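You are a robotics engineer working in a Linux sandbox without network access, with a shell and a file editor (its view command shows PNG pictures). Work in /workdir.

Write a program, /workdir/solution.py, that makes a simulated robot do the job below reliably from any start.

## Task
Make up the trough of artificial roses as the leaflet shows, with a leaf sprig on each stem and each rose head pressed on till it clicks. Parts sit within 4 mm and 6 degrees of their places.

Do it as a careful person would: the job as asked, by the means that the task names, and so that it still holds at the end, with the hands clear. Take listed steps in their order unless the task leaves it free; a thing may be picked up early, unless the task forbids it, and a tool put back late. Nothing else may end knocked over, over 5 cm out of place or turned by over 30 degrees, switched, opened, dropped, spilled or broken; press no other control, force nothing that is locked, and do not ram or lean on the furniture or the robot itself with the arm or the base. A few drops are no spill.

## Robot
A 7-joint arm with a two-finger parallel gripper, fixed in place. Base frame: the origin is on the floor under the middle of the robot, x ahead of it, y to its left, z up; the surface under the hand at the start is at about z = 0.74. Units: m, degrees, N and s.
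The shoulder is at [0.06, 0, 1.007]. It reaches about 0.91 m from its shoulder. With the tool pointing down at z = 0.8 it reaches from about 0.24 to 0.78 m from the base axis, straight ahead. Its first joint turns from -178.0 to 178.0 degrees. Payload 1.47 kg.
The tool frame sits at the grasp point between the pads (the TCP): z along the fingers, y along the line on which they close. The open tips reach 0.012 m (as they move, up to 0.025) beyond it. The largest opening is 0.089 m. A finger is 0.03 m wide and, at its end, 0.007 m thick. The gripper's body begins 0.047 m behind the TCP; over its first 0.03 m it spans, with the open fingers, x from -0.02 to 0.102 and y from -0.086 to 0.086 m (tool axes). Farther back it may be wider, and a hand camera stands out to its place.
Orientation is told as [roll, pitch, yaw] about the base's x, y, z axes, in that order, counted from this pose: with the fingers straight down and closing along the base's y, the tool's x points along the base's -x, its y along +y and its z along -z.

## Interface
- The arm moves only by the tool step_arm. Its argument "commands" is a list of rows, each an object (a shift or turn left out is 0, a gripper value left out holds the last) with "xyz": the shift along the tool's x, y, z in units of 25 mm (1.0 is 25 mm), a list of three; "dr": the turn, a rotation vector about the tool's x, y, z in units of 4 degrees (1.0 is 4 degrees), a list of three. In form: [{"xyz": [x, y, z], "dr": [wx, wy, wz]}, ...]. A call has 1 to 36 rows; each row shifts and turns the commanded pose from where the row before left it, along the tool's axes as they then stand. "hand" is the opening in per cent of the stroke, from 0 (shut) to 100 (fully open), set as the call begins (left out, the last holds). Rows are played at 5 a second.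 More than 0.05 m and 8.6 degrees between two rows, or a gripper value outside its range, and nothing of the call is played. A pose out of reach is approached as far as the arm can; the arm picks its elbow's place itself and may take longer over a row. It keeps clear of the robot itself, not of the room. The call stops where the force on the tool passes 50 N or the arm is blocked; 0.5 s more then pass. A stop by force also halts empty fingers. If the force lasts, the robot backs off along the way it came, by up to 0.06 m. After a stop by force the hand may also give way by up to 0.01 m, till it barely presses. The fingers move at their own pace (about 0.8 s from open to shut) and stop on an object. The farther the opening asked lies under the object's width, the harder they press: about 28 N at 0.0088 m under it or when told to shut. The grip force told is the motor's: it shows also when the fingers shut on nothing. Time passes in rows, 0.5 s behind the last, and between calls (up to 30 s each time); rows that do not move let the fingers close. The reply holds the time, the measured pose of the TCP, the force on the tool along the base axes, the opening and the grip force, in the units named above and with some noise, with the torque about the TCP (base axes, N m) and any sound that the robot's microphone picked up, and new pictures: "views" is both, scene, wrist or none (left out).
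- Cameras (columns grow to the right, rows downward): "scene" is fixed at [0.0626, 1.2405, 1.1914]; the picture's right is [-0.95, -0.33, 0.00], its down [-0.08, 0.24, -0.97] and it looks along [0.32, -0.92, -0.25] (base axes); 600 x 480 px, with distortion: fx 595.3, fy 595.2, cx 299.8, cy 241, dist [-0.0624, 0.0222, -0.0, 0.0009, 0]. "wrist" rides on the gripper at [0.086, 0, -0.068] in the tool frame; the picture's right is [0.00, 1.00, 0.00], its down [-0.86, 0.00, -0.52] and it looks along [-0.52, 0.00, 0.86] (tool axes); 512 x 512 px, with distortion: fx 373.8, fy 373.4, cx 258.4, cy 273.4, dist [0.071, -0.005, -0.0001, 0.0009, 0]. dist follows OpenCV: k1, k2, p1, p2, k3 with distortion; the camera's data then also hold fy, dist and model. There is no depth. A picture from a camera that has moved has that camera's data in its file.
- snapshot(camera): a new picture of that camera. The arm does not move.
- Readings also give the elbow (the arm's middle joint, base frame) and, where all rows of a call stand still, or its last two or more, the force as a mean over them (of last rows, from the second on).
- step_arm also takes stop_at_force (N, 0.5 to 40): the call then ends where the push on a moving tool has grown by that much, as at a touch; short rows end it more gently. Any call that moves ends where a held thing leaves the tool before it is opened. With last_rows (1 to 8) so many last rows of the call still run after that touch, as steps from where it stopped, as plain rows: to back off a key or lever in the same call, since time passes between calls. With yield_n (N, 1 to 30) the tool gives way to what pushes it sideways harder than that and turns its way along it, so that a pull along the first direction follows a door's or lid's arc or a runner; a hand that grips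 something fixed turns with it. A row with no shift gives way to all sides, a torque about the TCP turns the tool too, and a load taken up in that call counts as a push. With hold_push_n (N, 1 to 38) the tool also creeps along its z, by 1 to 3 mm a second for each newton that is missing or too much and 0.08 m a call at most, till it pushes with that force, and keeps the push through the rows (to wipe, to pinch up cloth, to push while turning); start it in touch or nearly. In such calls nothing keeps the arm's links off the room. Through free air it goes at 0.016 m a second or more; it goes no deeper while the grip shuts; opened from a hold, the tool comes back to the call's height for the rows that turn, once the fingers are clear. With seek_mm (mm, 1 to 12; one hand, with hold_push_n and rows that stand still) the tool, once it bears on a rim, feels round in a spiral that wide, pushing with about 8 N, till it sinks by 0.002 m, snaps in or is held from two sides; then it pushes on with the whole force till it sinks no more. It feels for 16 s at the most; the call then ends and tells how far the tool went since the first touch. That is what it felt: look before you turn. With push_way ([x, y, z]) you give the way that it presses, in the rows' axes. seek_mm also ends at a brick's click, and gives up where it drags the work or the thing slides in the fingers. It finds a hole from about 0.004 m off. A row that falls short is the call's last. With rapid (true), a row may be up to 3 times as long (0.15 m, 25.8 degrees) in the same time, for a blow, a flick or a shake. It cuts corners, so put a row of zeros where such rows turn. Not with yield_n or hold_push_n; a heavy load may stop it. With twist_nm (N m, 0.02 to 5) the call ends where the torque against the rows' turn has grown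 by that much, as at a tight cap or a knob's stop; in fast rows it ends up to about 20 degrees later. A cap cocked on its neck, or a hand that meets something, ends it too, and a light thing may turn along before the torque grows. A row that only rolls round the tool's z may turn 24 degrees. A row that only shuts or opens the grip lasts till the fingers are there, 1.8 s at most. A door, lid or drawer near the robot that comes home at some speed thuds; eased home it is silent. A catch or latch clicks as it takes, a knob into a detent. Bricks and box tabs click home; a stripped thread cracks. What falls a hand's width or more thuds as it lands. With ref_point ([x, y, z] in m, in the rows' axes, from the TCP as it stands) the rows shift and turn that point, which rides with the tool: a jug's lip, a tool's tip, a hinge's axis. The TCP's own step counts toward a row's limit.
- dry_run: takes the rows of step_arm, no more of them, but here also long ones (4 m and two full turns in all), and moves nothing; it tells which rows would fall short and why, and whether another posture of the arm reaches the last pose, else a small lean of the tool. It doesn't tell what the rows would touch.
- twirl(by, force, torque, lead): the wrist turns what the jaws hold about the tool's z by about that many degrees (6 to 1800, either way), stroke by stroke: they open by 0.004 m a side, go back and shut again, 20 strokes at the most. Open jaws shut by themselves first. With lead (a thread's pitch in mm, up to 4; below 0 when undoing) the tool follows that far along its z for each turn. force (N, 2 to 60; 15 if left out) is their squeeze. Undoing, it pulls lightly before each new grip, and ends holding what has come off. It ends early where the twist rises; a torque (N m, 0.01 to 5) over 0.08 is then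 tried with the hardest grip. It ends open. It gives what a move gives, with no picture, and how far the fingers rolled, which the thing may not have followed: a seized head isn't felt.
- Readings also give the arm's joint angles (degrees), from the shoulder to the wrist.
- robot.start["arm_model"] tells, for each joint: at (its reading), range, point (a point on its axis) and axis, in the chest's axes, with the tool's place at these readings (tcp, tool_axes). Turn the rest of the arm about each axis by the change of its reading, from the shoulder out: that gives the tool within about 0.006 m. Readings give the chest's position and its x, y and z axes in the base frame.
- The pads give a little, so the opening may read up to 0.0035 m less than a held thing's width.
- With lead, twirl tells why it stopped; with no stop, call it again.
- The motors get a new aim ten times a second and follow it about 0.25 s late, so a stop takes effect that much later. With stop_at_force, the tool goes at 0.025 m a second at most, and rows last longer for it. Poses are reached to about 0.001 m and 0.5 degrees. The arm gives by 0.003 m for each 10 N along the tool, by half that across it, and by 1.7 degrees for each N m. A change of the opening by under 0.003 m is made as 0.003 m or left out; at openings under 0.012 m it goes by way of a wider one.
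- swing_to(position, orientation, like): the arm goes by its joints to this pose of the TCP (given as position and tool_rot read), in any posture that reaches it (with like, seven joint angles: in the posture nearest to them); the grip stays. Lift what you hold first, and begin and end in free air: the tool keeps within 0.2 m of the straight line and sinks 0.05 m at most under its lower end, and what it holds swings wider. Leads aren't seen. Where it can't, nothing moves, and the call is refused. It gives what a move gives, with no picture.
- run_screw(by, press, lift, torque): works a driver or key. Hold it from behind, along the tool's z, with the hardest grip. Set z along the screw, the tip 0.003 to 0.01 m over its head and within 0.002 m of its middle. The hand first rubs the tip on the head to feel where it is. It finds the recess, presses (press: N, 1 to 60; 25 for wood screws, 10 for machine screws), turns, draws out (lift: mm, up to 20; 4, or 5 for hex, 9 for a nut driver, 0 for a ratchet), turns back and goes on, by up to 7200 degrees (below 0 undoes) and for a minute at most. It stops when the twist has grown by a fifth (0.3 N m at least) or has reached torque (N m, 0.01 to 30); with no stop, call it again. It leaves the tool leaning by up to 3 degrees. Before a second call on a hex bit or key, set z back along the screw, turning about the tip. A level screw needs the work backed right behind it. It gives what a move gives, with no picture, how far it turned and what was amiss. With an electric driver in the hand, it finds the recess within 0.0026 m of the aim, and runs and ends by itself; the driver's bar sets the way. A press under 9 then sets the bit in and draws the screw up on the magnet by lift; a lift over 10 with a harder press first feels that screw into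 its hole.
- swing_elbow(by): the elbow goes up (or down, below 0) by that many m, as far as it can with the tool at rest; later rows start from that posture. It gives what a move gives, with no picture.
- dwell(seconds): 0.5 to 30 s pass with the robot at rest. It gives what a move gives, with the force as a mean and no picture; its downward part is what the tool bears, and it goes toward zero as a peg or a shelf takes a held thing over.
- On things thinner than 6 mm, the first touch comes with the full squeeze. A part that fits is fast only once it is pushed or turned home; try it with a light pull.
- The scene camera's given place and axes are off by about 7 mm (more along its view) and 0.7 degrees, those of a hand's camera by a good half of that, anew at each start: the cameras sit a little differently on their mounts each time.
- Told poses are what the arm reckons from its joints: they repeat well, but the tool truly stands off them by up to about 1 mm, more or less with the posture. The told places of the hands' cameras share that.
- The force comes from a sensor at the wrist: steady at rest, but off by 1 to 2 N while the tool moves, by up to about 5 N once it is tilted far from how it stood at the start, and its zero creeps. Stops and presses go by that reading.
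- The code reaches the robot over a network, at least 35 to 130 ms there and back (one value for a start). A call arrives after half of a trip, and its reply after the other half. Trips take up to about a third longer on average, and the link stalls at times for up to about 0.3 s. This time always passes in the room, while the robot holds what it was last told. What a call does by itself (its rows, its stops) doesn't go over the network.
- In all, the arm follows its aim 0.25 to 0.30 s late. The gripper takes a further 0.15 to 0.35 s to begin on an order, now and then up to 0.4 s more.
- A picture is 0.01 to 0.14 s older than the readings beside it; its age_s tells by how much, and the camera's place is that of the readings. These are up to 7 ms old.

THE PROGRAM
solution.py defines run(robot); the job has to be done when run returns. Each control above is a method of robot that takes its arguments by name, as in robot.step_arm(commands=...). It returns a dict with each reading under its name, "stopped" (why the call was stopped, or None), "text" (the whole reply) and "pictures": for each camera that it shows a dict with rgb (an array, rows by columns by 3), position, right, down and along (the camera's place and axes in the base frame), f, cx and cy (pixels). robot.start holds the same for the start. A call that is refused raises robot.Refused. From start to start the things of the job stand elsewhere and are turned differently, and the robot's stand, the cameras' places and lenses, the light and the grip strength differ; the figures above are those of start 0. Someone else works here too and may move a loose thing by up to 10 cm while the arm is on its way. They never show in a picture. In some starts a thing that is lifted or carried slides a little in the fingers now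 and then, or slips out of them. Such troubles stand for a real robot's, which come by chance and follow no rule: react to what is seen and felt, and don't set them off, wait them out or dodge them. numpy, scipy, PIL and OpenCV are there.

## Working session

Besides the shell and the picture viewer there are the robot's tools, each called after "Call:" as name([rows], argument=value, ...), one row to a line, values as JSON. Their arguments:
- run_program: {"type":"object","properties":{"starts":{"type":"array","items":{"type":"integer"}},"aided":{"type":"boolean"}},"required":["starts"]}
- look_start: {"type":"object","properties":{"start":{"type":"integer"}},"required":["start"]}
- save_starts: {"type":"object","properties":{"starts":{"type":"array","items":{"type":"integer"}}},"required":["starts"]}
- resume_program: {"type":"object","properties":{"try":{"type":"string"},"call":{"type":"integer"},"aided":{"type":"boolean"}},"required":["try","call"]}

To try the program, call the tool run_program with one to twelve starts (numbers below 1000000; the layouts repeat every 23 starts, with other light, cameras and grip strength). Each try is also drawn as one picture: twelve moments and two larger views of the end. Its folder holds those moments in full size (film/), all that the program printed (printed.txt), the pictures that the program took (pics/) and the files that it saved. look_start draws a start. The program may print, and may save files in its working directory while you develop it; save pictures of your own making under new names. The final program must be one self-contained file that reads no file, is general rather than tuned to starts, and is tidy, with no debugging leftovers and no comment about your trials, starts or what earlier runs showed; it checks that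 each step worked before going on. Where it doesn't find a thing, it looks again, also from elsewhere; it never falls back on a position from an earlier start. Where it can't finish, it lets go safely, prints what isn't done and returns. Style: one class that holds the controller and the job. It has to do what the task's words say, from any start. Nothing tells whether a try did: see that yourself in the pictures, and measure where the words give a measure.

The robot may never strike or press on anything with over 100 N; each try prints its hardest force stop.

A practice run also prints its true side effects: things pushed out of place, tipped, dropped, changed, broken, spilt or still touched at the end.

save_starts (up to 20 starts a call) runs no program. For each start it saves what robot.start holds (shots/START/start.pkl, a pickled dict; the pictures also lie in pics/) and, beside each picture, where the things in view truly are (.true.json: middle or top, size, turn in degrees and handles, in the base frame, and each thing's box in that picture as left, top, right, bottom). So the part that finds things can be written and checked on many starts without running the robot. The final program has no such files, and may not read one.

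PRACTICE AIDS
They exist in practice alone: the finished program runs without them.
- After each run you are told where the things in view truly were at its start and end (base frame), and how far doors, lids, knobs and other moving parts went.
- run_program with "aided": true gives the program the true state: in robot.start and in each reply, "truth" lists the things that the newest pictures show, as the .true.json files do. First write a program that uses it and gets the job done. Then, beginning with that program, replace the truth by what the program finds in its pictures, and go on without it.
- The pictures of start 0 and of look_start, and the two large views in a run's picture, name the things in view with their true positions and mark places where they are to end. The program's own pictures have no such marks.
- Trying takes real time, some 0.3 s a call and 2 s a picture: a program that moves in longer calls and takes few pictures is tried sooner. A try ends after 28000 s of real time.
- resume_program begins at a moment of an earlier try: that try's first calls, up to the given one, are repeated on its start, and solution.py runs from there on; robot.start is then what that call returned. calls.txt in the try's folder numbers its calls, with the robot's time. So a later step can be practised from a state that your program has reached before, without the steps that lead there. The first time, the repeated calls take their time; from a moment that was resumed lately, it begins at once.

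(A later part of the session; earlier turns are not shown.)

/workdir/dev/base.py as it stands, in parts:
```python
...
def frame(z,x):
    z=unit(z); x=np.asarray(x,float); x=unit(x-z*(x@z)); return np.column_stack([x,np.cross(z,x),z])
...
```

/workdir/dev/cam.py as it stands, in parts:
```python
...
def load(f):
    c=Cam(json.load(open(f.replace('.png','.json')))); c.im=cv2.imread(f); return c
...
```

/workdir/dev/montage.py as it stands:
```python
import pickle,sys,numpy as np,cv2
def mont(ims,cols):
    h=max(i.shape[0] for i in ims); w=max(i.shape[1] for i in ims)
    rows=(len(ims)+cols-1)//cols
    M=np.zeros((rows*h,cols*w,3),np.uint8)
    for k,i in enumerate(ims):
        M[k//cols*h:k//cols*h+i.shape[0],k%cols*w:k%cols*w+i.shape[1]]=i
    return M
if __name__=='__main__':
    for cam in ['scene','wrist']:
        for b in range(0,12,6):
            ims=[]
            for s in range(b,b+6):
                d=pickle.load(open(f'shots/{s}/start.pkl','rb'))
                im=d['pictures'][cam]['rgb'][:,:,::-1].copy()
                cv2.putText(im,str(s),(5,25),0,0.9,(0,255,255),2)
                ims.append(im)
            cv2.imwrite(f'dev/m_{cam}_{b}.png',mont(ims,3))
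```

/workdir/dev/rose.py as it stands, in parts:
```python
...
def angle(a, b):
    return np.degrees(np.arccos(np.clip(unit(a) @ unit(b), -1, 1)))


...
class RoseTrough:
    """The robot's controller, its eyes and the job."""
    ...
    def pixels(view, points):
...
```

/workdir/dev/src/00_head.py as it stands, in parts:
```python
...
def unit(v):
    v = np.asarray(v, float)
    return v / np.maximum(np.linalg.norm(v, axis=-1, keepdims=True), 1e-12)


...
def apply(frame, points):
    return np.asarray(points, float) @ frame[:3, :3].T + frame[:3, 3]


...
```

Call:
run_program(starts=[13,14,15,16,17,18,19,20,21,22], aided=true)

```text
start 13: the program ran to its end; ended at 352 s after 175 calls; force stops 0; side effects: rose head4 on the floor; rose stem4 is still touched; picture: runs/010_start13/film.png
truly, at the start (base frame, m): white flower trough middle [0.349, 0.458, 0.777], turned 155.0 degrees; short stem middle [0.156, 0.558, 0.814], turned -45.0 degrees; leaf sprig middle [0.511, 0.127, 0.75], turned -118.0 degrees; medium stem middle [0.199, 0.6, 0.826], turned -45.0 degrees; leaf sprig middle [0.356, 0.203, 0.75], turned -54.0 degrees; long stem middle [0.284, 0.685, 0.839], turned -45.0 degrees; leaf sprig middle [0.61, 0.381, 0.764], turned 107.0 degrees; medium stem middle [0.241, 0.643, 0.826], turned -45.0 degrees; leaf sprig middle [0.273, 0.308, 0.75], turned -29.0 degrees; short stem middle [0.112, 0.515, 0.813], turned -45.0 degrees; leaf sprig middle [0.556, 0.249, 0.752], turned -136.0 degrees; white rose head middle [0.382, 0.629, 0.762], turned -26.0 degrees; pink rose head middle [0.045, 0.609, 0.762], turned -165.0 degrees; purple rose head middle [0.13, 0.657, 0.776], turned 29.0 degrees; pink rose head middle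 [0.27, 0.791, 0.776], turned 20.0 degrees; white rose head middle [0.179, 0.722, 0.776], turned 20.0 degrees
truly, at the end (base frame, m): white flower trough middle [0.349, 0.458, 0.777], turned 155.0 degrees; short stem middle [0.156, 0.558, 0.814], turned -45.0 degrees; leaf sprig middle [0.589, 0.184, 0.75], turned -130.0 degrees; medium stem middle [0.199, 0.6, 0.826], turned -45.0 degrees; leaf sprig middle [0.356, 0.203, 0.75], turned -54.0 degrees; long stem middle [0.285, 0.685, 0.839], turned -45.0 degrees; leaf sprig middle [0.61, 0.381, 0.764], turned 107.0 degrees; medium stem middle [0.239, 0.642, 0.826], turned -45.0 degrees; leaf sprig middle [0.273, 0.308, 0.75], turned -29.0 degrees; short stem middle [0.112, 0.515, 1.028], turned -45.0 degrees; leaf sprig middle [0.556, 0.249, 0.752], turned -136.0 degrees; white rose head middle [0.382, 0.629, 0.762], turned -26.0 degrees; pink rose head middle [0.039, 0.6, 0.762], turned -163.0 degrees; purple rose head middle [0.118, 0.661, 0.776], turned 29.0 degrees; pink rose head middle [0.256, 0.797, 0.776], turned 20.0 degrees; stem stand middle [0.197, 0.6, 0.754], turned -45.0 degrees

start 14: the program ran to its end; ended at 348 s after 181 calls; force stops 0; side effects: rose stem4 is still touched; picture: runs/010_start14/film.png
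truly, at the start (base frame, m): white flower trough middle [0.234, 0.489, 0.777], turned 39.0 degrees; short stem middle [0.116, 0.511, 0.814], turned -46.0 degrees; leaf sprig middle [0.41, 0.393, 0.75], turned 47.0 degrees; medium stem middle [0.159, 0.553, 0.826], turned -46.0 degrees; leaf sprig middle [0.357, 0.268, 0.75], turned -34.0 degrees; long stem middle [0.246, 0.636, 0.839], turned -46.0 degrees; leaf sprig middle [0.643, 0.365, 0.75], turned -123.0 degrees; medium stem middle [0.202, 0.595, 0.826], turned -46.0 degrees; leaf sprig middle [0.313, 0.152, 0.75], turned 140.0 degrees; short stem middle [0.071, 0.469, 0.813], turned -46.0 degrees; leaf sprig middle [0.5, 0.381, 0.75], turned -45.0 degrees; white rose head middle [0.241, 0.76, 0.762], turned -65.0 degrees; pink rose head middle [0.212, 0.287, 0.762], turned -48.0 degrees; purple rose head middle [0.052, 0.571, 0.776], turned 29.0 degrees; pink rose head middle [0.156, 0.662, 0.776], turned 41.0 degrees; white rose head middle [0.099, 0.608, 0.776], turned 109.0 degrees
truly, at the end (base frame, m): white flower trough middle [0.234, 0.489, 0.777], turned 39.0 degrees; short stem middle [0.116, 0.511, 0.814], turned -46.0 degrees; leaf sprig middle [0.41, 0.393, 0.75], turned 47.0 degrees; medium stem middle [0.159, 0.553, 0.826], turned -46.0 degrees; leaf sprig middle [0.357, 0.268, 0.75], turned -34.0 degrees; long stem middle [0.246, 0.636, 0.839], turned -46.0 degrees; leaf sprig middle [0.643, 0.365, 0.75], turned -123.0 degrees; medium stem middle [0.202, 0.595, 0.826], turned -46.0 degrees; leaf sprig middle [0.313, 0.152, 0.75], turned 140.0 degrees; short stem middle [0.071, 0.469, 1.028], turned -46.0 degrees; leaf sprig middle [0.506, 0.391, 0.75], turned -45.0 degrees; white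 rose head middle [0.241, 0.76, 0.762], turned -65.0 degrees; pink rose head middle [0.201, 0.295, 0.762], turned -42.0 degrees; purple rose head middle [0.052, 0.571, 0.776], turned 29.0 degrees; pink rose head middle [0.156, 0.662, 0.776], turned 41.0 degrees; white rose head middle [0.099, 0.608, 0.776], turned 109.0 degrees

start 15: the program ran to its end; ended at 210 s after 129 calls; force stops 0; side effects: rose stem4 is still touched; picture: runs/010_start15/film.png
truly, at the start (base frame, m): white flower trough middle [0.355, 0.412, 0.777], turned -40.0 degrees; short stem middle [0.142, 0.536, 0.814], turned -44.0 degrees; leaf sprig middle [0.625, 0.31, 0.75], turned 46.0 degrees; medium stem middle [0.184, 0.579, 0.826], turned -44.0 degrees; leaf sprig middle [0.414, 0.069, 0.75], turned 127.0 degrees; long stem middle [0.268, 0.666, 0.839], turned -44.0 degrees; leaf sprig middle [0.535, 0.247, 0.764], turned 45.0 degrees; medium stem middle [0.226, 0.623, 0.826], turned -44.0 degrees; leaf sprig middle [0.491, 0.441, 0.75], turned 128.0 degrees; short stem middle [0.098, 0.492, 0.813], turned -44.0 degrees; leaf sprig middle [0.292, 0.258, 0.75], turned 178.0 degrees; white rose head middle [0.152, 0.662, 0.776], turned -48.0 degrees; pink rose head middle [0.001, 0.508, 0.762], turned 146.0 degrees; purple rose head middle [0.204, 0.415, 0.762], turned 57.0 degrees; pink rose head middle [0.31, 0.595, 0.762], turned 149.0 degrees; white rose head middle [0.143, 0.375, 0.762], turned 34.0 degrees
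truly, at the end (base frame, m): white flower trough middle [0.355, 0.412, 0.777], turned -40.0 degrees; short stem middle [0.142, 0.536, 0.814], turned -44.0 degrees; leaf sprig middle [0.625, 0.31, 0.75], turned 46.0 degrees; medium stem middle [0.184, 0.579, 0.826], turned -44.0 degrees; leaf sprig middle [0.387, 0.129, 0.75], turned 127.0 degrees; long stem middle [0.262, 0.665, 0.839], turned -44.0 degrees; leaf sprig middle [0.535, 0.247, 0.764], turned 45.0 degrees; medium stem middle [0.225, 0.622, 0.826], turned -44.0 degrees; leaf sprig middle [0.491, 0.441, 0.75], turned 128.0 degrees; short stem middle [0.098, 0.492, 1.028], turned -44.0 degrees; leaf sprig middle [0.292, 0.258, 0.75], turned 178.0 degrees; white rose head middle [0.143, 0.662, 0.776], turned -48.0 degrees; pink rose head middle [0.008, 0.441, 0.762], turned -160.0 degrees; purple rose head middle [0.204, 0.415, 0.762], turned 57.0 degrees; pink rose head middle [0.31, 0.595, 0.762], turned 149.0 degrees; white rose head middle [0.143, 0.375, 0.762], turned 34.0 degrees

start 16: the program ran to its end; ended at 353 s after 184 calls; force stops 0; side effects: rose stem4 is still touched; picture: runs/010_start16/film.png
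truly, at the start (base frame, m): white flower trough middle [0.392, 0.388, 0.777], turned 135.0 degrees; short stem middle [0.252, 0.6, 0.814], turned -44.0 degrees; leaf sprig middle [0.497, 0.108, 0.75], turned 109.0 degrees; medium stem middle [0.294, 0.643, 0.826], turned -44.0 degrees; leaf sprig middle [0.504, 0.436, 0.75], turned -91.0 degrees; long stem middle [0.378, 0.73, 0.839], turned -44.0 degrees; leaf sprig middle [0.537, 0.529, 0.75], turned -57.0 degrees; medium stem middle [0.336, 0.686, 0.826], turned -44.0 degrees; leaf sprig middle [0.408, 0.53, 0.75], turned 23.0 degrees; short stem middle [0.208, 0.556, 0.813], turned -44.0 degrees; leaf sprig middle [0.553, 0.191, 0.764], turned 103.0 degrees; white rose head middle [0.241, 0.745, 0.762], turned 60.0 degrees; pink rose head middle [0.271, 0.33, 0.762], turned -4.0 degrees; purple rose head middle [0.1, 0.592, 0.776], turned 115.0 degrees; pink rose head middle [0.337, 0.784, 0.762], turned -60.0 degrees; white rose head middle [0.154, 0.669, 0.762], turned 157.0 degrees
truly, at the end (base frame, m): white flower trough middle [0.392, 0.388, 0.777], turned 135.0 degrees; short stem middle [0.25, 0.598, 0.813], turned -44.0 degrees; leaf sprig middle [0.496, 0.109, 0.75], turned 109.0 degrees; medium stem middle [0.294, 0.642, 0.826], turned -44.0 degrees; leaf sprig middle [0.504, 0.436, 0.75], turned -91.0 degrees; long stem middle [0.377, 0.728, 0.839], turned -44.0 degrees; leaf sprig middle [0.537, 0.529, 0.75], turned -57.0 degrees; medium stem middle [0.333, 0.685, 0.826], turned -44.0 degrees; leaf sprig middle [0.408, 0.53, 0.75], turned 23.0 degrees; short stem middle [0.208, 0.556, 1.028], turned -44.0 degrees; leaf sprig middle [0.553, 0.191, 0.764], turned 103.0 degrees; white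 rose head middle [0.241, 0.745, 0.762], turned 60.0 degrees; pink rose head middle [0.271, 0.33, 0.762], turned -4.0 degrees; purple rose head middle [0.105, 0.592, 0.776], turned 100.0 degrees; pink rose head middle [0.337, 0.784, 0.762], turned -60.0 degrees; white rose head middle [0.154, 0.669, 0.762], turned 157.0 degrees

start 17: the program ran to its end; ended at 355 s after 184 calls; force stops 0; side effects: rose stem4 is still touched; picture: runs/010_start17/film.png
truly, at the start (base frame, m): white flower trough middle [0.548, 0.089, 0.777], turned -88.0 degrees; short stem middle [0.428, 0.305, 0.814], turned -89.0 degrees; leaf sprig middle [0.365, 0.216, 0.75], turned 128.0 degrees; medium stem middle [0.489, 0.306, 0.826], turned -89.0 degrees; leaf sprig middle [0.375, -0.044, 0.75], turned 16.0 degrees; long stem middle [0.609, 0.309, 0.839], turned -89.0 degrees; leaf sprig middle [0.409, -0.203, 0.75], turned -103.0 degrees; medium stem middle [0.549, 0.308, 0.826], turned -89.0 degrees; leaf sprig middle [0.656, 0.057, 0.75], turned -150.0 degrees; short stem middle [0.367, 0.305, 0.813], turned -89.0 degrees; leaf sprig middle [0.673, -0.1, 0.75], turned -95.0 degrees; white rose head middle [0.647, 0.385, 0.776], turned 141.0 degrees; pink rose head middle [0.343, 0.402, 0.762], turned 4.0 degrees; purple rose head middle [0.445, 0.094, 0.762], turned 58.0 degrees; pink rose head middle [0.448, 0.239, 0.762], turned -59.0 degrees; white rose head middle [0.544, 0.431, 0.762], turned -64.0 degrees
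truly, at the end (base frame, m): white flower trough middle [0.548, 0.089, 0.777], turned -88.0 degrees; short stem middle [0.428, 0.305, 0.814], turned -89.0 degrees; leaf sprig middle [0.365, 0.216, 0.75], turned 128.0 degrees; medium stem middle [0.489, 0.306, 0.826], turned -89.0 degrees; leaf sprig middle [0.375, -0.044, 0.75], turned 16.0 degrees; long stem middle [0.609, 0.308, 0.839], turned -89.0 degrees; leaf sprig middle [0.408, -0.203, 0.75], turned -120.0 degrees; medium stem middle [0.549, 0.308, 0.826], turned -89.0 degrees; leaf sprig middle [0.656, 0.057, 0.75], turned -150.0 degrees; short stem middle [0.366, 0.305, 1.028], turned -89.0 degrees; leaf sprig middle [0.673, -0.1, 0.75], turned -95.0 degrees; white rose head middle [0.64, 0.389, 0.776], turned 140.0 degrees; pink rose head middle [0.342, 0.399, 0.762], turned 10.0 degrees; purple rose head middle [0.445, 0.094, 0.762], turned 58.0 degrees; pink rose head middle [0.448, 0.239, 0.762], turned -59.0 degrees; white rose head middle [0.542, 0.434, 0.762], turned -71.0 degrees

start 18: the program ran to its end; ended at 353 s after 184 calls; force stops 0; side effects: rose stem4 is still touched; picture: runs/010_start18/film.png
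truly, at the start (base frame, m): white flower trough middle [0.354, 0.466, 0.777], turned -47.0 degrees; short stem middle [0.16, 0.567, 0.814], turned -44.0 degrees; leaf sprig middle [0.533, 0.178, 0.75], turned -3.0 degrees; medium stem middle [0.203, 0.61, 0.826], turned -44.0 degrees; leaf sprig middle [0.32, 0.25, 0.75], turned -13.0 degrees; long stem middle [0.287, 0.696, 0.839], turned -44.0 degrees; leaf sprig middle [0.651, 0.34, 0.75], turned -136.0 degrees; medium stem middle [0.244, 0.653, 0.826], turned -44.0 degrees; leaf sprig middle [0.547, 0.35, 0.764], turned 78.0 degrees; short stem middle [0.117, 0.523, 0.813], turned -44.0 degrees; leaf sprig middle [0.604, 0.461, 0.75], turned 155.0 degrees; white rose head middle [0.339, 0.631, 0.762], turned 51.0 degrees; pink rose head middle [0.167, 0.413, 0.762], turned 132.0 degrees; purple rose head middle [0.223, 0.318, 0.762], turned -74.0 degrees; pink rose head middle [0.03, 0.577, 0.776], turned 56.0 degrees; white rose head middle [0.261, 0.808, 0.762], turned -108.0 degrees
truly, at the end (base frame, m): white flower trough middle [0.354, 0.466, 0.777], turned -47.0 degrees; short stem middle [0.161, 0.567, 0.814], turned -44.0 degrees; leaf sprig middle [0.533, 0.181, 0.75], turned -2.0 degrees; medium stem middle [0.203, 0.609, 0.826], turned -44.0 degrees; leaf sprig middle [0.32, 0.25, 0.75], turned -13.0 degrees; long stem middle [0.287, 0.696, 0.838], turned -44.0 degrees; leaf sprig middle [0.651, 0.34, 0.75], turned -136.0 degrees; medium stem middle [0.244, 0.652, 0.826], turned -44.0 degrees; leaf sprig middle [0.547, 0.35, 0.764], turned 78.0 degrees; short stem middle [0.117, 0.523, 1.028], turned -44.0 degrees; leaf sprig middle [0.604, 0.461, 0.75], turned 155.0 degrees; white rose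 head middle [0.339, 0.631, 0.762], turned 51.0 degrees; pink rose head middle [0.164, 0.413, 0.762], turned 128.0 degrees; purple rose head middle [0.223, 0.318, 0.762], turned -74.0 degrees; pink rose head middle [0.03, 0.577, 0.776], turned 56.0 degrees; white rose head middle [0.261, 0.808, 0.762], turned -108.0 degrees

start 19: the program ran to its end; ended at 367 s after 184 calls; force stops 1, the hardest at 50 N; side effects: rose stem4 is still touched; picture: runs/010_start19/film.png
truly, at the start (base frame, m): white flower trough middle [0.542, 0.063, 0.777], turned -90.0 degrees; short stem middle [0.465, 0.283, 0.814], turned -94.0 degrees; leaf sprig middle [0.444, -0.055, 0.75], turned 129.0 degrees; medium stem middle [0.525, 0.279, 0.826], turned -94.0 degrees; leaf sprig middle [0.39, -0.255, 0.75], turned 115.0 degrees; long stem middle [0.646, 0.272, 0.839], turned -94.0 degrees; leaf sprig middle [0.452, 0.064, 0.75], turned 90.0 degrees; medium stem middle [0.585, 0.276, 0.826], turned -94.0 degrees; leaf sprig middle [0.508, -0.268, 0.75], turned -15.0 degrees; short stem middle [0.404, 0.288, 0.813], turned -94.0 degrees; leaf sprig middle [0.344, -0.124, 0.75], turned 18.0 degrees; white rose head middle [0.639, 0.168, 0.762], turned 123.0 degrees; pink rose head middle [0.329, 0.4, 0.762], turned 55.0 degrees; purple rose head middle [0.418, 0.155, 0.762], turned -125.0 degrees; pink rose head middle [0.727, 0.35, 0.762], turned -129.0 degrees; white rose head middle [0.44, 0.384, 0.776], turned 164.0 degrees
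truly, at the end (base frame, m): white flower trough middle [0.542, 0.063, 0.777], turned -90.0 degrees; short stem middle [0.465, 0.283, 0.814], turned -93.0 degrees; leaf sprig middle [0.444, -0.055, 0.75], turned 129.0 degrees; medium stem middle [0.525, 0.279, 0.826], turned -93.0 degrees; leaf sprig middle [0.39, -0.255, 0.75], turned 115.0 degrees; long stem middle [0.64, 0.273, 0.839], turned -93.0 degrees; leaf sprig middle [0.452, 0.064, 0.75], turned 90.0 degrees; medium stem middle [0.585, 0.275, 0.826], turned -93.0 degrees; leaf sprig middle [0.508, -0.268, 0.75], turned -15.0 degrees; short stem middle [0.404, 0.289, 1.029], turned -94.0 degrees; leaf sprig middle [0.344, -0.124, 0.75], turned 18.0 degrees; white rose head middle [0.639, 0.168, 0.762], turned 123.0 degrees; pink rose head middle [0.318, 0.4, 0.762], turned 52.0 degrees; purple rose head middle [0.418, 0.155, 0.762], turned -125.0 degrees; pink rose head middle [0.727, 0.35, 0.762], turned -129.0 degrees; white rose head middle [0.423, 0.397, 0.776], turned 163.0 degrees

start 20: the program ran to its end; ended at 368 s after 184 calls; force stops 0; side effects: rose stem4 is still touched; picture: runs/010_start20/film.png
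truly, at the start (base frame, m): white flower trough middle [0.587, 0.137, 0.777], turned -93.0 degrees; short stem middle [0.489, 0.393, 0.814], turned -91.0 degrees; leaf sprig middle [0.464, 0.112, 0.75], turned 129.0 degrees; medium stem middle [0.549, 0.392, 0.826], turned -91.0 degrees; leaf sprig middle [0.547, -0.147, 0.75], turned 161.0 degrees; long stem middle [0.669, 0.39, 0.839], turned -91.0 degrees; leaf sprig middle [0.42, 0.014, 0.75], turned 132.0 degrees; medium stem middle [0.609, 0.391, 0.826], turned -91.0 degrees; leaf sprig middle [0.708, 0.197, 0.75], turned -153.0 degrees; short stem middle [0.427, 0.395, 0.813], turned -91.0 degrees; leaf sprig middle [0.797, -0.102, 0.75], turned 92.0 degrees; white rose head middle [0.487, 0.232, 0.762], turned 39.0 degrees; pink rose head middle [0.385, 0.474, 0.762], turned -139.0 degrees; purple rose head middle [0.413, 0.21, 0.762], turned -146.0 degrees; pink rose head middle [0.691, 0.315, 0.762], turned 14.0 degrees; white rose head middle [0.432, 0.315, 0.762], turned 119.0 degrees
truly, at the end (base frame, m): white flower trough middle [0.587, 0.137, 0.777], turned -93.0 degrees; short stem middle [0.489, 0.393, 0.814], turned -91.0 degrees; leaf sprig middle [0.464, 0.112, 0.75], turned 129.0 degrees; medium stem middle [0.549, 0.392, 0.826], turned -91.0 degrees; leaf sprig middle [0.547, -0.147, 0.75], turned 161.0 degrees; long stem middle [0.669, 0.389, 0.839], turned -91.0 degrees; leaf sprig middle [0.42, 0.011, 0.75], turned 142.0 degrees; medium stem middle [0.609, 0.391, 0.826], turned -91.0 degrees; leaf sprig middle [0.708, 0.197, 0.75], turned -153.0 degrees; short stem middle [0.428, 0.395, 1.027], turned -92.0 degrees; leaf sprig middle [0.797, -0.102, 0.75], turned 92.0 degrees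; white rose head middle [0.487, 0.232, 0.762], turned 39.0 degrees; pink rose head middle [0.372, 0.474, 0.762], turned -139.0 degrees; purple rose head middle [0.413, 0.21, 0.762], turned -146.0 degrees; pink rose head middle [0.691, 0.315, 0.762], turned 14.0 degrees; white rose head middle [0.432, 0.315, 0.762], turned 119.0 degrees

start 21: the program ran to its end; ended at 347 s after 181 calls; force stops 0; side effects: rose stem4 is still touched; picture: runs/010_start21/film.png
truly, at the start (base frame, m): white flower trough middle [0.379, 0.421, 0.777], turned -40.0 degrees; short stem middle [0.156, 0.487, 0.814], turned -45.0 degrees; leaf sprig middle [0.294, 0.239, 0.75], turned 110.0 degrees; medium stem middle [0.199, 0.529, 0.826], turned -45.0 degrees; leaf sprig middle [0.222, 0.341, 0.75], turned 63.0 degrees; long stem middle [0.284, 0.614, 0.839], turned -45.0 degrees; leaf sprig middle [0.369, 0.092, 0.751], turned -86.0 degrees; medium stem middle [0.241, 0.572, 0.826], turned -45.0 degrees; leaf sprig middle [0.503, 0.07, 0.75], turned -126.0 degrees; short stem middle [0.112, 0.444, 0.813], turned -45.0 degrees; leaf sprig middle [0.631, 0.311, 0.75], turned -73.0 degrees; white rose head middle [0.317, 0.346, 0.762], turned -135.0 degrees; pink rose head middle [0.082, 0.539, 0.776], turned -176.0 degrees; purple rose head middle [0.255, 0.696, 0.776], turned 167.0 degrees; pink rose head middle [0.174, 0.616, 0.776], turned 167.0 degrees; white rose head middle [0.181, 0.426, 0.762], turned 78.0 degrees
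truly, at the end (base frame, m): white flower trough middle [0.379, 0.421, 0.777], turned -40.0 degrees; short stem middle [0.154, 0.487, 0.813], turned -45.0 degrees; leaf sprig middle [0.294, 0.239, 0.75], turned 110.0 degrees; medium stem middle [0.199, 0.529, 0.826], turned -45.0 degrees; leaf sprig middle [0.222, 0.341, 0.75], turned 63.0 degrees; long stem middle [0.284, 0.614, 0.839], turned -45.0 degrees; leaf sprig middle [0.369, 0.092, 0.751], turned -86.0 degrees; medium stem middle [0.241, 0.572, 0.826], turned -45.0 degrees; leaf sprig middle [0.569, 0.141, 0.75], turned -111.0 degrees; short stem middle [0.112, 0.444, 1.028], turned -45.0 degrees; leaf sprig middle [0.631, 0.311, 0.75], turned -73.0 degrees; white rose head middle [0.317, 0.346, 0.762], turned -135.0 degrees; pink rose head middle [0.079, 0.54, 0.776], turned -168.0 degrees; purple rose head middle [0.255, 0.696, 0.776], turned 167.0 degrees; pink rose head middle [0.174, 0.616, 0.776], turned 167.0 degrees; white rose head middle [0.181, 0.426, 0.762], turned 78.0 degrees

start 22: the program ran to its end; ended at 356 s after 184 calls; force stops 0; side effects: rose stem4 is still touched; picture: runs/010_start22/film.png
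truly, at the start (base frame, m): white flower trough middle [0.416, 0.437, 0.777], turned -45.0 degrees; short stem middle [0.199, 0.533, 0.814], turned -43.0 degrees; leaf sprig middle [0.587, 0.194, 0.754], turned -28.0 degrees; medium stem middle [0.24, 0.577, 0.826], turned -43.0 degrees; leaf sprig middle [0.442, 0.267, 0.75], turned 88.0 degrees; long stem middle [0.323, 0.665, 0.839], turned -43.0 degrees; leaf sprig middle [0.354, 0.312, 0.75], turned 82.0 degrees; medium stem middle [0.281, 0.621, 0.826], turned -43.0 degrees; leaf sprig middle [0.532, 0.081, 0.75], turned 55.0 degrees; short stem middle [0.156, 0.489, 0.813], turned -43.0 degrees; leaf sprig middle [0.479, 0.52, 0.75], turned -5.0 degrees; white rose head middle [0.319, 0.762, 0.762], turned 174.0 degrees; pink rose head middle [0.162, 0.405, 0.762], turned 151.0 degrees; purple rose head middle [0.17, 0.61, 0.776], turned -162.0 degrees; pink rose head middle [0.385, 0.6, 0.762], turned -76.0 degrees; white rose head middle [0.291, 0.418, 0.762], turned -72.0 degrees
truly, at the end (base frame, m): white flower trough middle [0.416, 0.437, 0.777], turned -45.0 degrees; short stem middle [0.197, 0.532, 0.813], turned -43.0 degrees; leaf sprig middle [0.587, 0.194, 0.754], turned -28.0 degrees; medium stem middle [0.24, 0.574, 0.826], turned -43.0 degrees; leaf sprig middle [0.442, 0.267, 0.75], turned 88.0 degrees; long stem middle [0.322, 0.662, 0.838], turned -43.0 degrees; leaf sprig middle [0.354, 0.312, 0.75], turned 82.0 degrees; medium stem middle [0.278, 0.618, 0.826], turned -43.0 degrees; leaf sprig middle [0.531, 0.081, 0.75], turned 55.0 degrees; short stem middle [0.156, 0.488, 1.029], turned -43.0 degrees; leaf sprig middle [0.479, 0.52, 0.75], turned -5.0 degrees; white rose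 head middle [0.319, 0.762, 0.762], turned 174.0 degrees; pink rose head middle [0.163, 0.404, 0.762], turned 150.0 degrees; purple rose head middle [0.17, 0.61, 0.776], turned -162.0 degrees; pink rose head middle [0.385, 0.6, 0.762], turned -76.0 degrees; white rose head middle [0.291, 0.418, 0.762], turned -72.0 degrees
```

```bash
cd /workdir; python3 - <<'E'
import re,glob,numpy as np
for s in range(13,23):
    f=glob.glob(f'runs/010_start{s}/log.txt')
    if not f: continue
    n=0
    for l in open(f[0]):
        if 'moved' in l:
            name=l.split(' moved')[0]; n+=1
            if not re.search(r'\[ ?-?0\. +-?0\. +-?0\. ?\]',l): print(s,n,l.strip())
            continue
        m=re.search(r'(\w+) ([\d.]+) \[([^]]*)\] (-?\d+) (\d+)',l); v=np.r_[[float(x) for x in m[3].split()],int(m[4]),int(m[5])]
        if m[1]=='shut':
            ref=v
            if np.abs(v[:2]).max()>5: print(s,n,name,l.strip()[:150])
        else:
            d=v-ref; d[3]=(d[3]+180)%360-180
            if np.abs(d).max()>2: print(s,n,name,d,l.strip()[:170])
            ref=v
    print(s,'picks',n)
E
```

```text
13 4 leaf sprig [ 0.  0. -1. -7.  0.] carry 151.3 [ 1. -0. 25.] -187 1 [0.511, 0.218, 1.054] 0.014 None []
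13 10 leaf sprig moved [0.005 0.004 0.   ] 0.0 1
13 picks 11
14 3 pink rose head [ 2.  0. -1.  3.  2.] back 113.6 [ 1. -0. 11.] -105 2 [0.211, 0.289, 1.07] 0.0412 None []
14 8 leaf sprig shut 263.9 [-1. -6. 33.] 0 0 [0.506, 0.391, 0.75] 0.0 None []
14 8 leaf sprig [ 1. -4. 78.  0.  0.] up 265.1 [ -0. -10. 111.] 0 0 [0.506, 0.39, 0.75] 0.0 stopped in row 3: the held thing left the tool; the commanded pose is now the measured one []
14 8 leaf sprig [ 22. -18. 218.  92.   0.] carry 267.1 [ 22. -28. 329.] 92 0 [0.41, 0.393, 0.75] 0.0 None []
14 8 leaf sprig [-22.  19.   1. -92.   0.] back 268.8 [ -0.  -9. 330.] 0 0 [0.506, 0.39, 0.75] 0.0 None []
14 picks 11
15 2 leaf sprig shut 72.5 [-63. -13.  25.] 180 0 [0.386, 0.127, 0.75] 0.0 None []
15 2 leaf sprig [  0.   1. 304.   0.   0.] up 74.9 [-63. -12. 329.] 180 0 [0.386, 0.127, 0.75] 0.0 None []
15 2 leaf sprig [ 14. -35. -13. -82.   0.] carry 76.3 [-49. -47. 316.] 98 0 [0.535, 0.247, 0.764] 0.0 None []
15 2 leaf sprig [-14.  36.  14.  82.   0.] back 78.5 [-63. -11. 330.] 180 0 [0.386, 0.127, 0.75] 0.0 None []
15 picks 7
16 5 purple rose head [-1.  1. -6.  0.  1.] up 168.1 [-1.  1.  6.] 15 2 [0.104, 0.591, 1.073] 0.0408 None []
16 picks 11
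17 4 leaf sprig [-1. -1.  0. -8.  0.] up 137.7 [ 0.  0. 25.] -8 0 [0.409, -0.203, 1.055] 0.0139 None []
17 10 leaf sprig [ 1.  0.  0. -7.  0.] back 326.1 [-0.  0. 25.] -7 0 [0.407, -0.203, 1.055] 0.0139 None []
17 picks 11
18 picks 11
19 9 pink rose head [  3.   0. 303.  -1.   0.] up 305.2 [  1.  -1. 318.] -5 0 [0.318, 0.4, 0.762] 0.0459 None []
19 9 pink rose head [-17.  86.   1.   0.   0.] carry 306.5 [-16.  85. 319.] -5 0 [0.318, 0.4, 0.762] 0.0459 None []
19 9 pink rose head [ 16. -85.  -1.   0.   0.] back 307.8 [  0.   0. 318.] -5 0 [0.318, 0.4, 0.762] 0.0459 None []
19 picks 11
20 5 pink rose head [ 0.  0. -5.  0.  2.] up 177.8 [-2.  0. 11.] -195 3 [0.381, 0.472, 1.069] 0.0407 None []
20 9 pink rose head [ 0. -1. -5.  0.  2.] up 302.4 [-2. -0. 11.] -195 3 [0.374, 0.472, 1.07] 0.0407 None []
20 10 leaf sprig [ 0.  0. -1.  9.  0.] carry 335.8 [ 1.  0. 24.] 189 0 [0.549, 0.101, 1.057] 0.0137 None []
20 picks 11
21 10 leaf sprig shut 328.7 [91. 31. 25.] -177 0 [0.569, 0.141, 0.75] 0.0 None []
21 10 leaf sprig [  1.   0. 304.   0.   0.] up 331.2 [ 92.  31. 329.] -177 0 [0.569, 0.141, 0.75] 0.0 None []
21 10 leaf sprig [-96.  11.   1.   0.   0.] carry 332.4 [ -4.  42. 330.] -177 0 [0.569, 0.141, 0.75] 0.0 None []
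21 10 leaf sprig [ 95. -12.   0.   0.   0.] back 333.9 [ 91.  30. 330.] -177 0 [0.569, 0.141, 0.75] 0.0 None []
21 picks 11
22 4 leaf sprig [0. 0. 0. 7. 0.] up 137.1 [-1. -0. 25.] 7 0 [0.531, 0.08, 1.055] 0.014 None []
22 6 leaf sprig [-0. -1. -1. -7.  0.] up 199.6 [-0. -1. 24.] -7 0 [0.531, 0.08, 1.056] 0.014 None []
22 picks 11
```

```bash
cd /workdir
cat > dev/data.py <<'E'
import pickle,glob,numpy as np,cv2,importlib,sys
from types import SimpleNamespace as Bag
import rose
from rose import *
from montage import mont
def survey(s):
    f=glob.glob(f'/workdir/runs/0[01][089]_start{s}/survey.pkl')[0]
    d=pickle.load(open(f,'rb'))
    j=RoseTrough(Bag(start=d['start']))
    V=[Bag(**v) for v in d['views']]
    T=getattr(V[-1],'truth',d['truth'])
    return j,V,T
def save(ims,cols,name='a',rgb=True):
    ims=[np.clip(i,0,255).astype(np.uint8) for i in ims]
    ims=[np.dstack([i]*3) if i.ndim==2 else i for i in ims]
    cv2.imwrite(f'/workdir/dev/{name}.png',mont(ims,cols)[:,:,::-1])
E
cd dev; python3 - <<'E'
from data import *
ims=[]
for s in range(23):
    j,V,T=survey(s)
    row=[]
    for t in sorted([t for t in T if 'head' in t['name']],key=lambda t:t['name']):
        c=np.array(t['centre'])
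        v=min(V,key=lambda v:np.linalg.norm(j.pixels(v,c)-[258,220]))
        u=j.pixels(v,c)
        row.append(cv2.resize(cv2.getRectSubPix(v.rgb,(56,56),tuple(map(float,u))),None,fx=1.6,fy=1.6))
    while len(row)<5: row.append(row[0]*0)
    ims.append(np.hstack(row))
    im=V[10].rgb.astype(float); g=im.mean(2)
    print(s,len(T),np.median(im.reshape(-1,3),0),round(float(np.median(np.abs(g-cv2.blur(g,(3,3))))),2),end=' | ')
save(ims,3)
E
```

```text
0 16 [87. 87. 79.] 0.56 | 1 16 [105. 108.  97.] 1.26 | 2 16 [96. 88. 71.] 0.89 | 3 16 [111. 102.  79.] 0.96 | 4 16 [105.  99.  86.] 0.52 | 5 16 [117. 109.  89.] 0.89 | 6 16 [102.  95.  83.] 0.93 | 7 16 [100.  96.  80.] 0.63 | 8 16 [107. 105.  93.] 1.41 | 9 16 [117. 118. 101.] 0.7 | 10 16 [133. 128. 105.] 0.52 | 11 16 [132. 126. 104.] 1.07 | 12 16 [110. 104.  90.] 0.63 | 13 16 [115. 110.  96.] 0.59 | 14 16 [108. 103.  92.] 0.63 | 15 16 [101.  93.  75.] 1.48 | 16 16 [104. 101.  90.] 1.33 | 17 16 [80. 79. 70.] 0.52 | 18 16 [128. 129. 110.] 0.78 | 19 16 [109. 101.  88.] 0.52 | 20 16 [107.  98.  84.] 1.15 | 21 16 [116. 107.  91.] 0.44 | 22 16 [108. 102.  91.] 0.78 | 
```

View /workdir/dev/a.png

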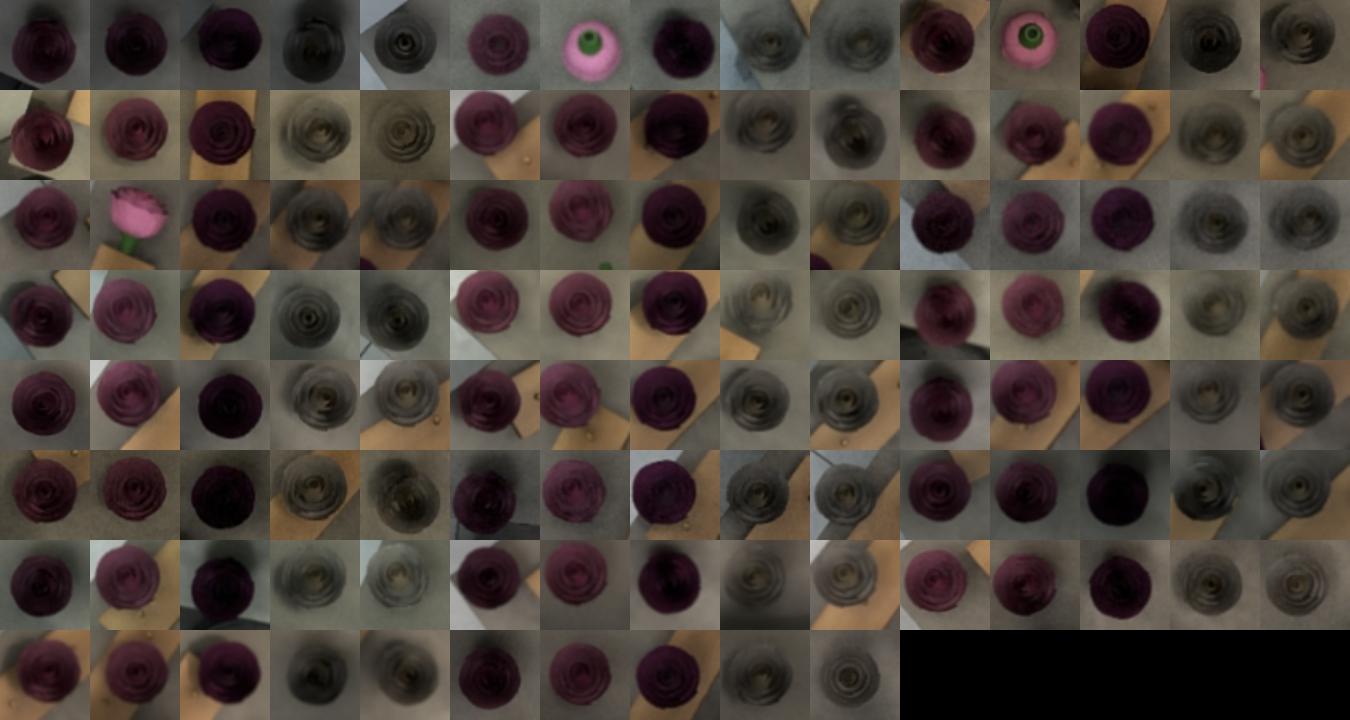

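```bash
cd /workdir/dev; cat > t_stereo.py <<'E'
from data import *
import time
def finger_mask(j,v):
    w=v.width; yf=w/2+.026; zf=-.0909+np.sqrt(.055**2-(yf-.035)**2)
    m=np.zeros(v.rgb.shape[:2],np.uint8)
    for s in(-1,1):
        P=[[x,s*y,z] for x in(-.021,.021) for y,z in((w/2-.005,zf+.065),(w/2+.013,zf+.065),(w/2+.022,zf+.035),(w/2-.005,zf-.01),(yf+.025,zf-.01))]
        cv2.fillConvexPoly(m,cv2.convexHull(j.pixels(v,apply(v.tool,P)).astype(np.int32)),1)
    m[:3]=1
    return m>0
def pair(j,a,b,cell=.0015):
    ea,eb=a.frame[:3,3],b.frame[:3,3]
    u=unit((eb-ea)*[1,1,0]); n=np.cross(UP,u); B=(eb-ea)@u; H=(ea[2]+eb[2])/2-TABLE
    mid=(ea+eb)/2; mid[2]=TABLE
    hi=int(B*.28/(H-.28)/cell); lo=-int(B*.8/(H+.8)/cell); nd=(hi-lo)//16*16+16
    xs=(np.arange(480)-240)*cell; ys=(np.arange(480)-240)*cell
    G=mid+xs[None,:,None]*u+ys[:,None,None]*n
    ims=[];oks=[]
    for v in(a,b):
        uv=j.pixels(v,G).astype(np.float32)
        ims.append(cv2.copyMakeBorder(cv2.remap(v.smooth,uv,None,cv2.INTER_LINEAR),0,0,lo+nd,-lo,cv2.BORDER_CONSTANT))
        oks.append(cv2.remap((~v.hand).astype(np.uint8),uv,None,cv2.INTER_NEAREST)>0)
    sg=cv2.StereoSGBM_create(lo,nd,5,P1=600,P2=4000,disp12MaxDiff=1,preFilterCap=31,uniquenessRatio=12,speckleWindowSize=60,speckleRange=2,mode=cv2.STEREO_SGBM_MODE_SGBM_3WAY)
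    d=sg.compute(ims[0],ims[1])[:,lo+nd:lo+nd+480]/16.
    col=np.clip(np.arange(480)-d,-1,480).astype(int)
    ok=(d>=lo)&oks[0]&(col>=0)&(col<480)&np.take_along_axis(oks[1],np.clip(col,0,479),1)
    d=d[ok]*cell; t=d/(B+d)
    P=G[ok]+(ea-G[ok])*t[:,None]
    return P
def hm(j,V):
    for v in V: v.hand=finger_mask(j,v); v.smooth=cv2.GaussianBlur((255*np.sqrt(v.rgb/255.)).astype(np.uint8),(0,0),.7)
    pairs=[(a,b) for i,a in enumerate(V) for b in V[:i] if np.linalg.norm(a.frame[:3,3]-b.frame[:3,3])<.155]
    cell=.004; o=np.array([-.4,-.6,TABLE-.02]); shape=(380,430,76)
    votes=np.zeros(shape,np.uint8)
    for a,b in pairs:
        P=pair(j,a,b); I=((P-o)/cell).astype(int); I=I[np.all((P>o)&(I<shape),1)]
        votes[tuple(I.T)]+=1
    return votes,o,cell,len(pairs)
if __name__=='__main__':
    ims=[]
    for s in map(int,sys.argv[1:]):
        j,V,T=survey(s); t=time.time()
        votes,o,cell,n=hm(j,V); print(n,time.time()-t)
        v=votes.astype(np.uint8); v[:,:,1:]+=votes[:,:,:-1]; v[:,:,:-1]+=votes[:,:,1:]
        occ=(v>=4)&(votes>=2)
        h=np.where(occ.any(2),(occ.shape[2]-1-np.argmax(occ[:,:,::-1],2)+.5)*cell+o[2]-TABLE,-1)
        im=cv2.applyColorMap((np.sqrt(np.clip(h/.27,0,1))*255).astype(np.uint8),cv2.COLORMAP_TURBO)[:,:,::-1].copy(); im[h==-1]=0
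        im=cv2.resize(im,None,fx=2,fy=2,interpolation=0)
        for t in T:
            c=(np.array(t['centre'])-o)/cell*2
            if 'head' in t['name']: cv2.circle(im,(int(c[1]),int(c[0])),15,(255,255,255),1)
        ims.append(im[120:,100:])
    save(ims,2)
E
python3 t_stereo.py 1 4 15 17
```

```text
26 2.1158602237701416
26 1.947782039642334
26 2.024141550064087
26 1.9509835243225098
```

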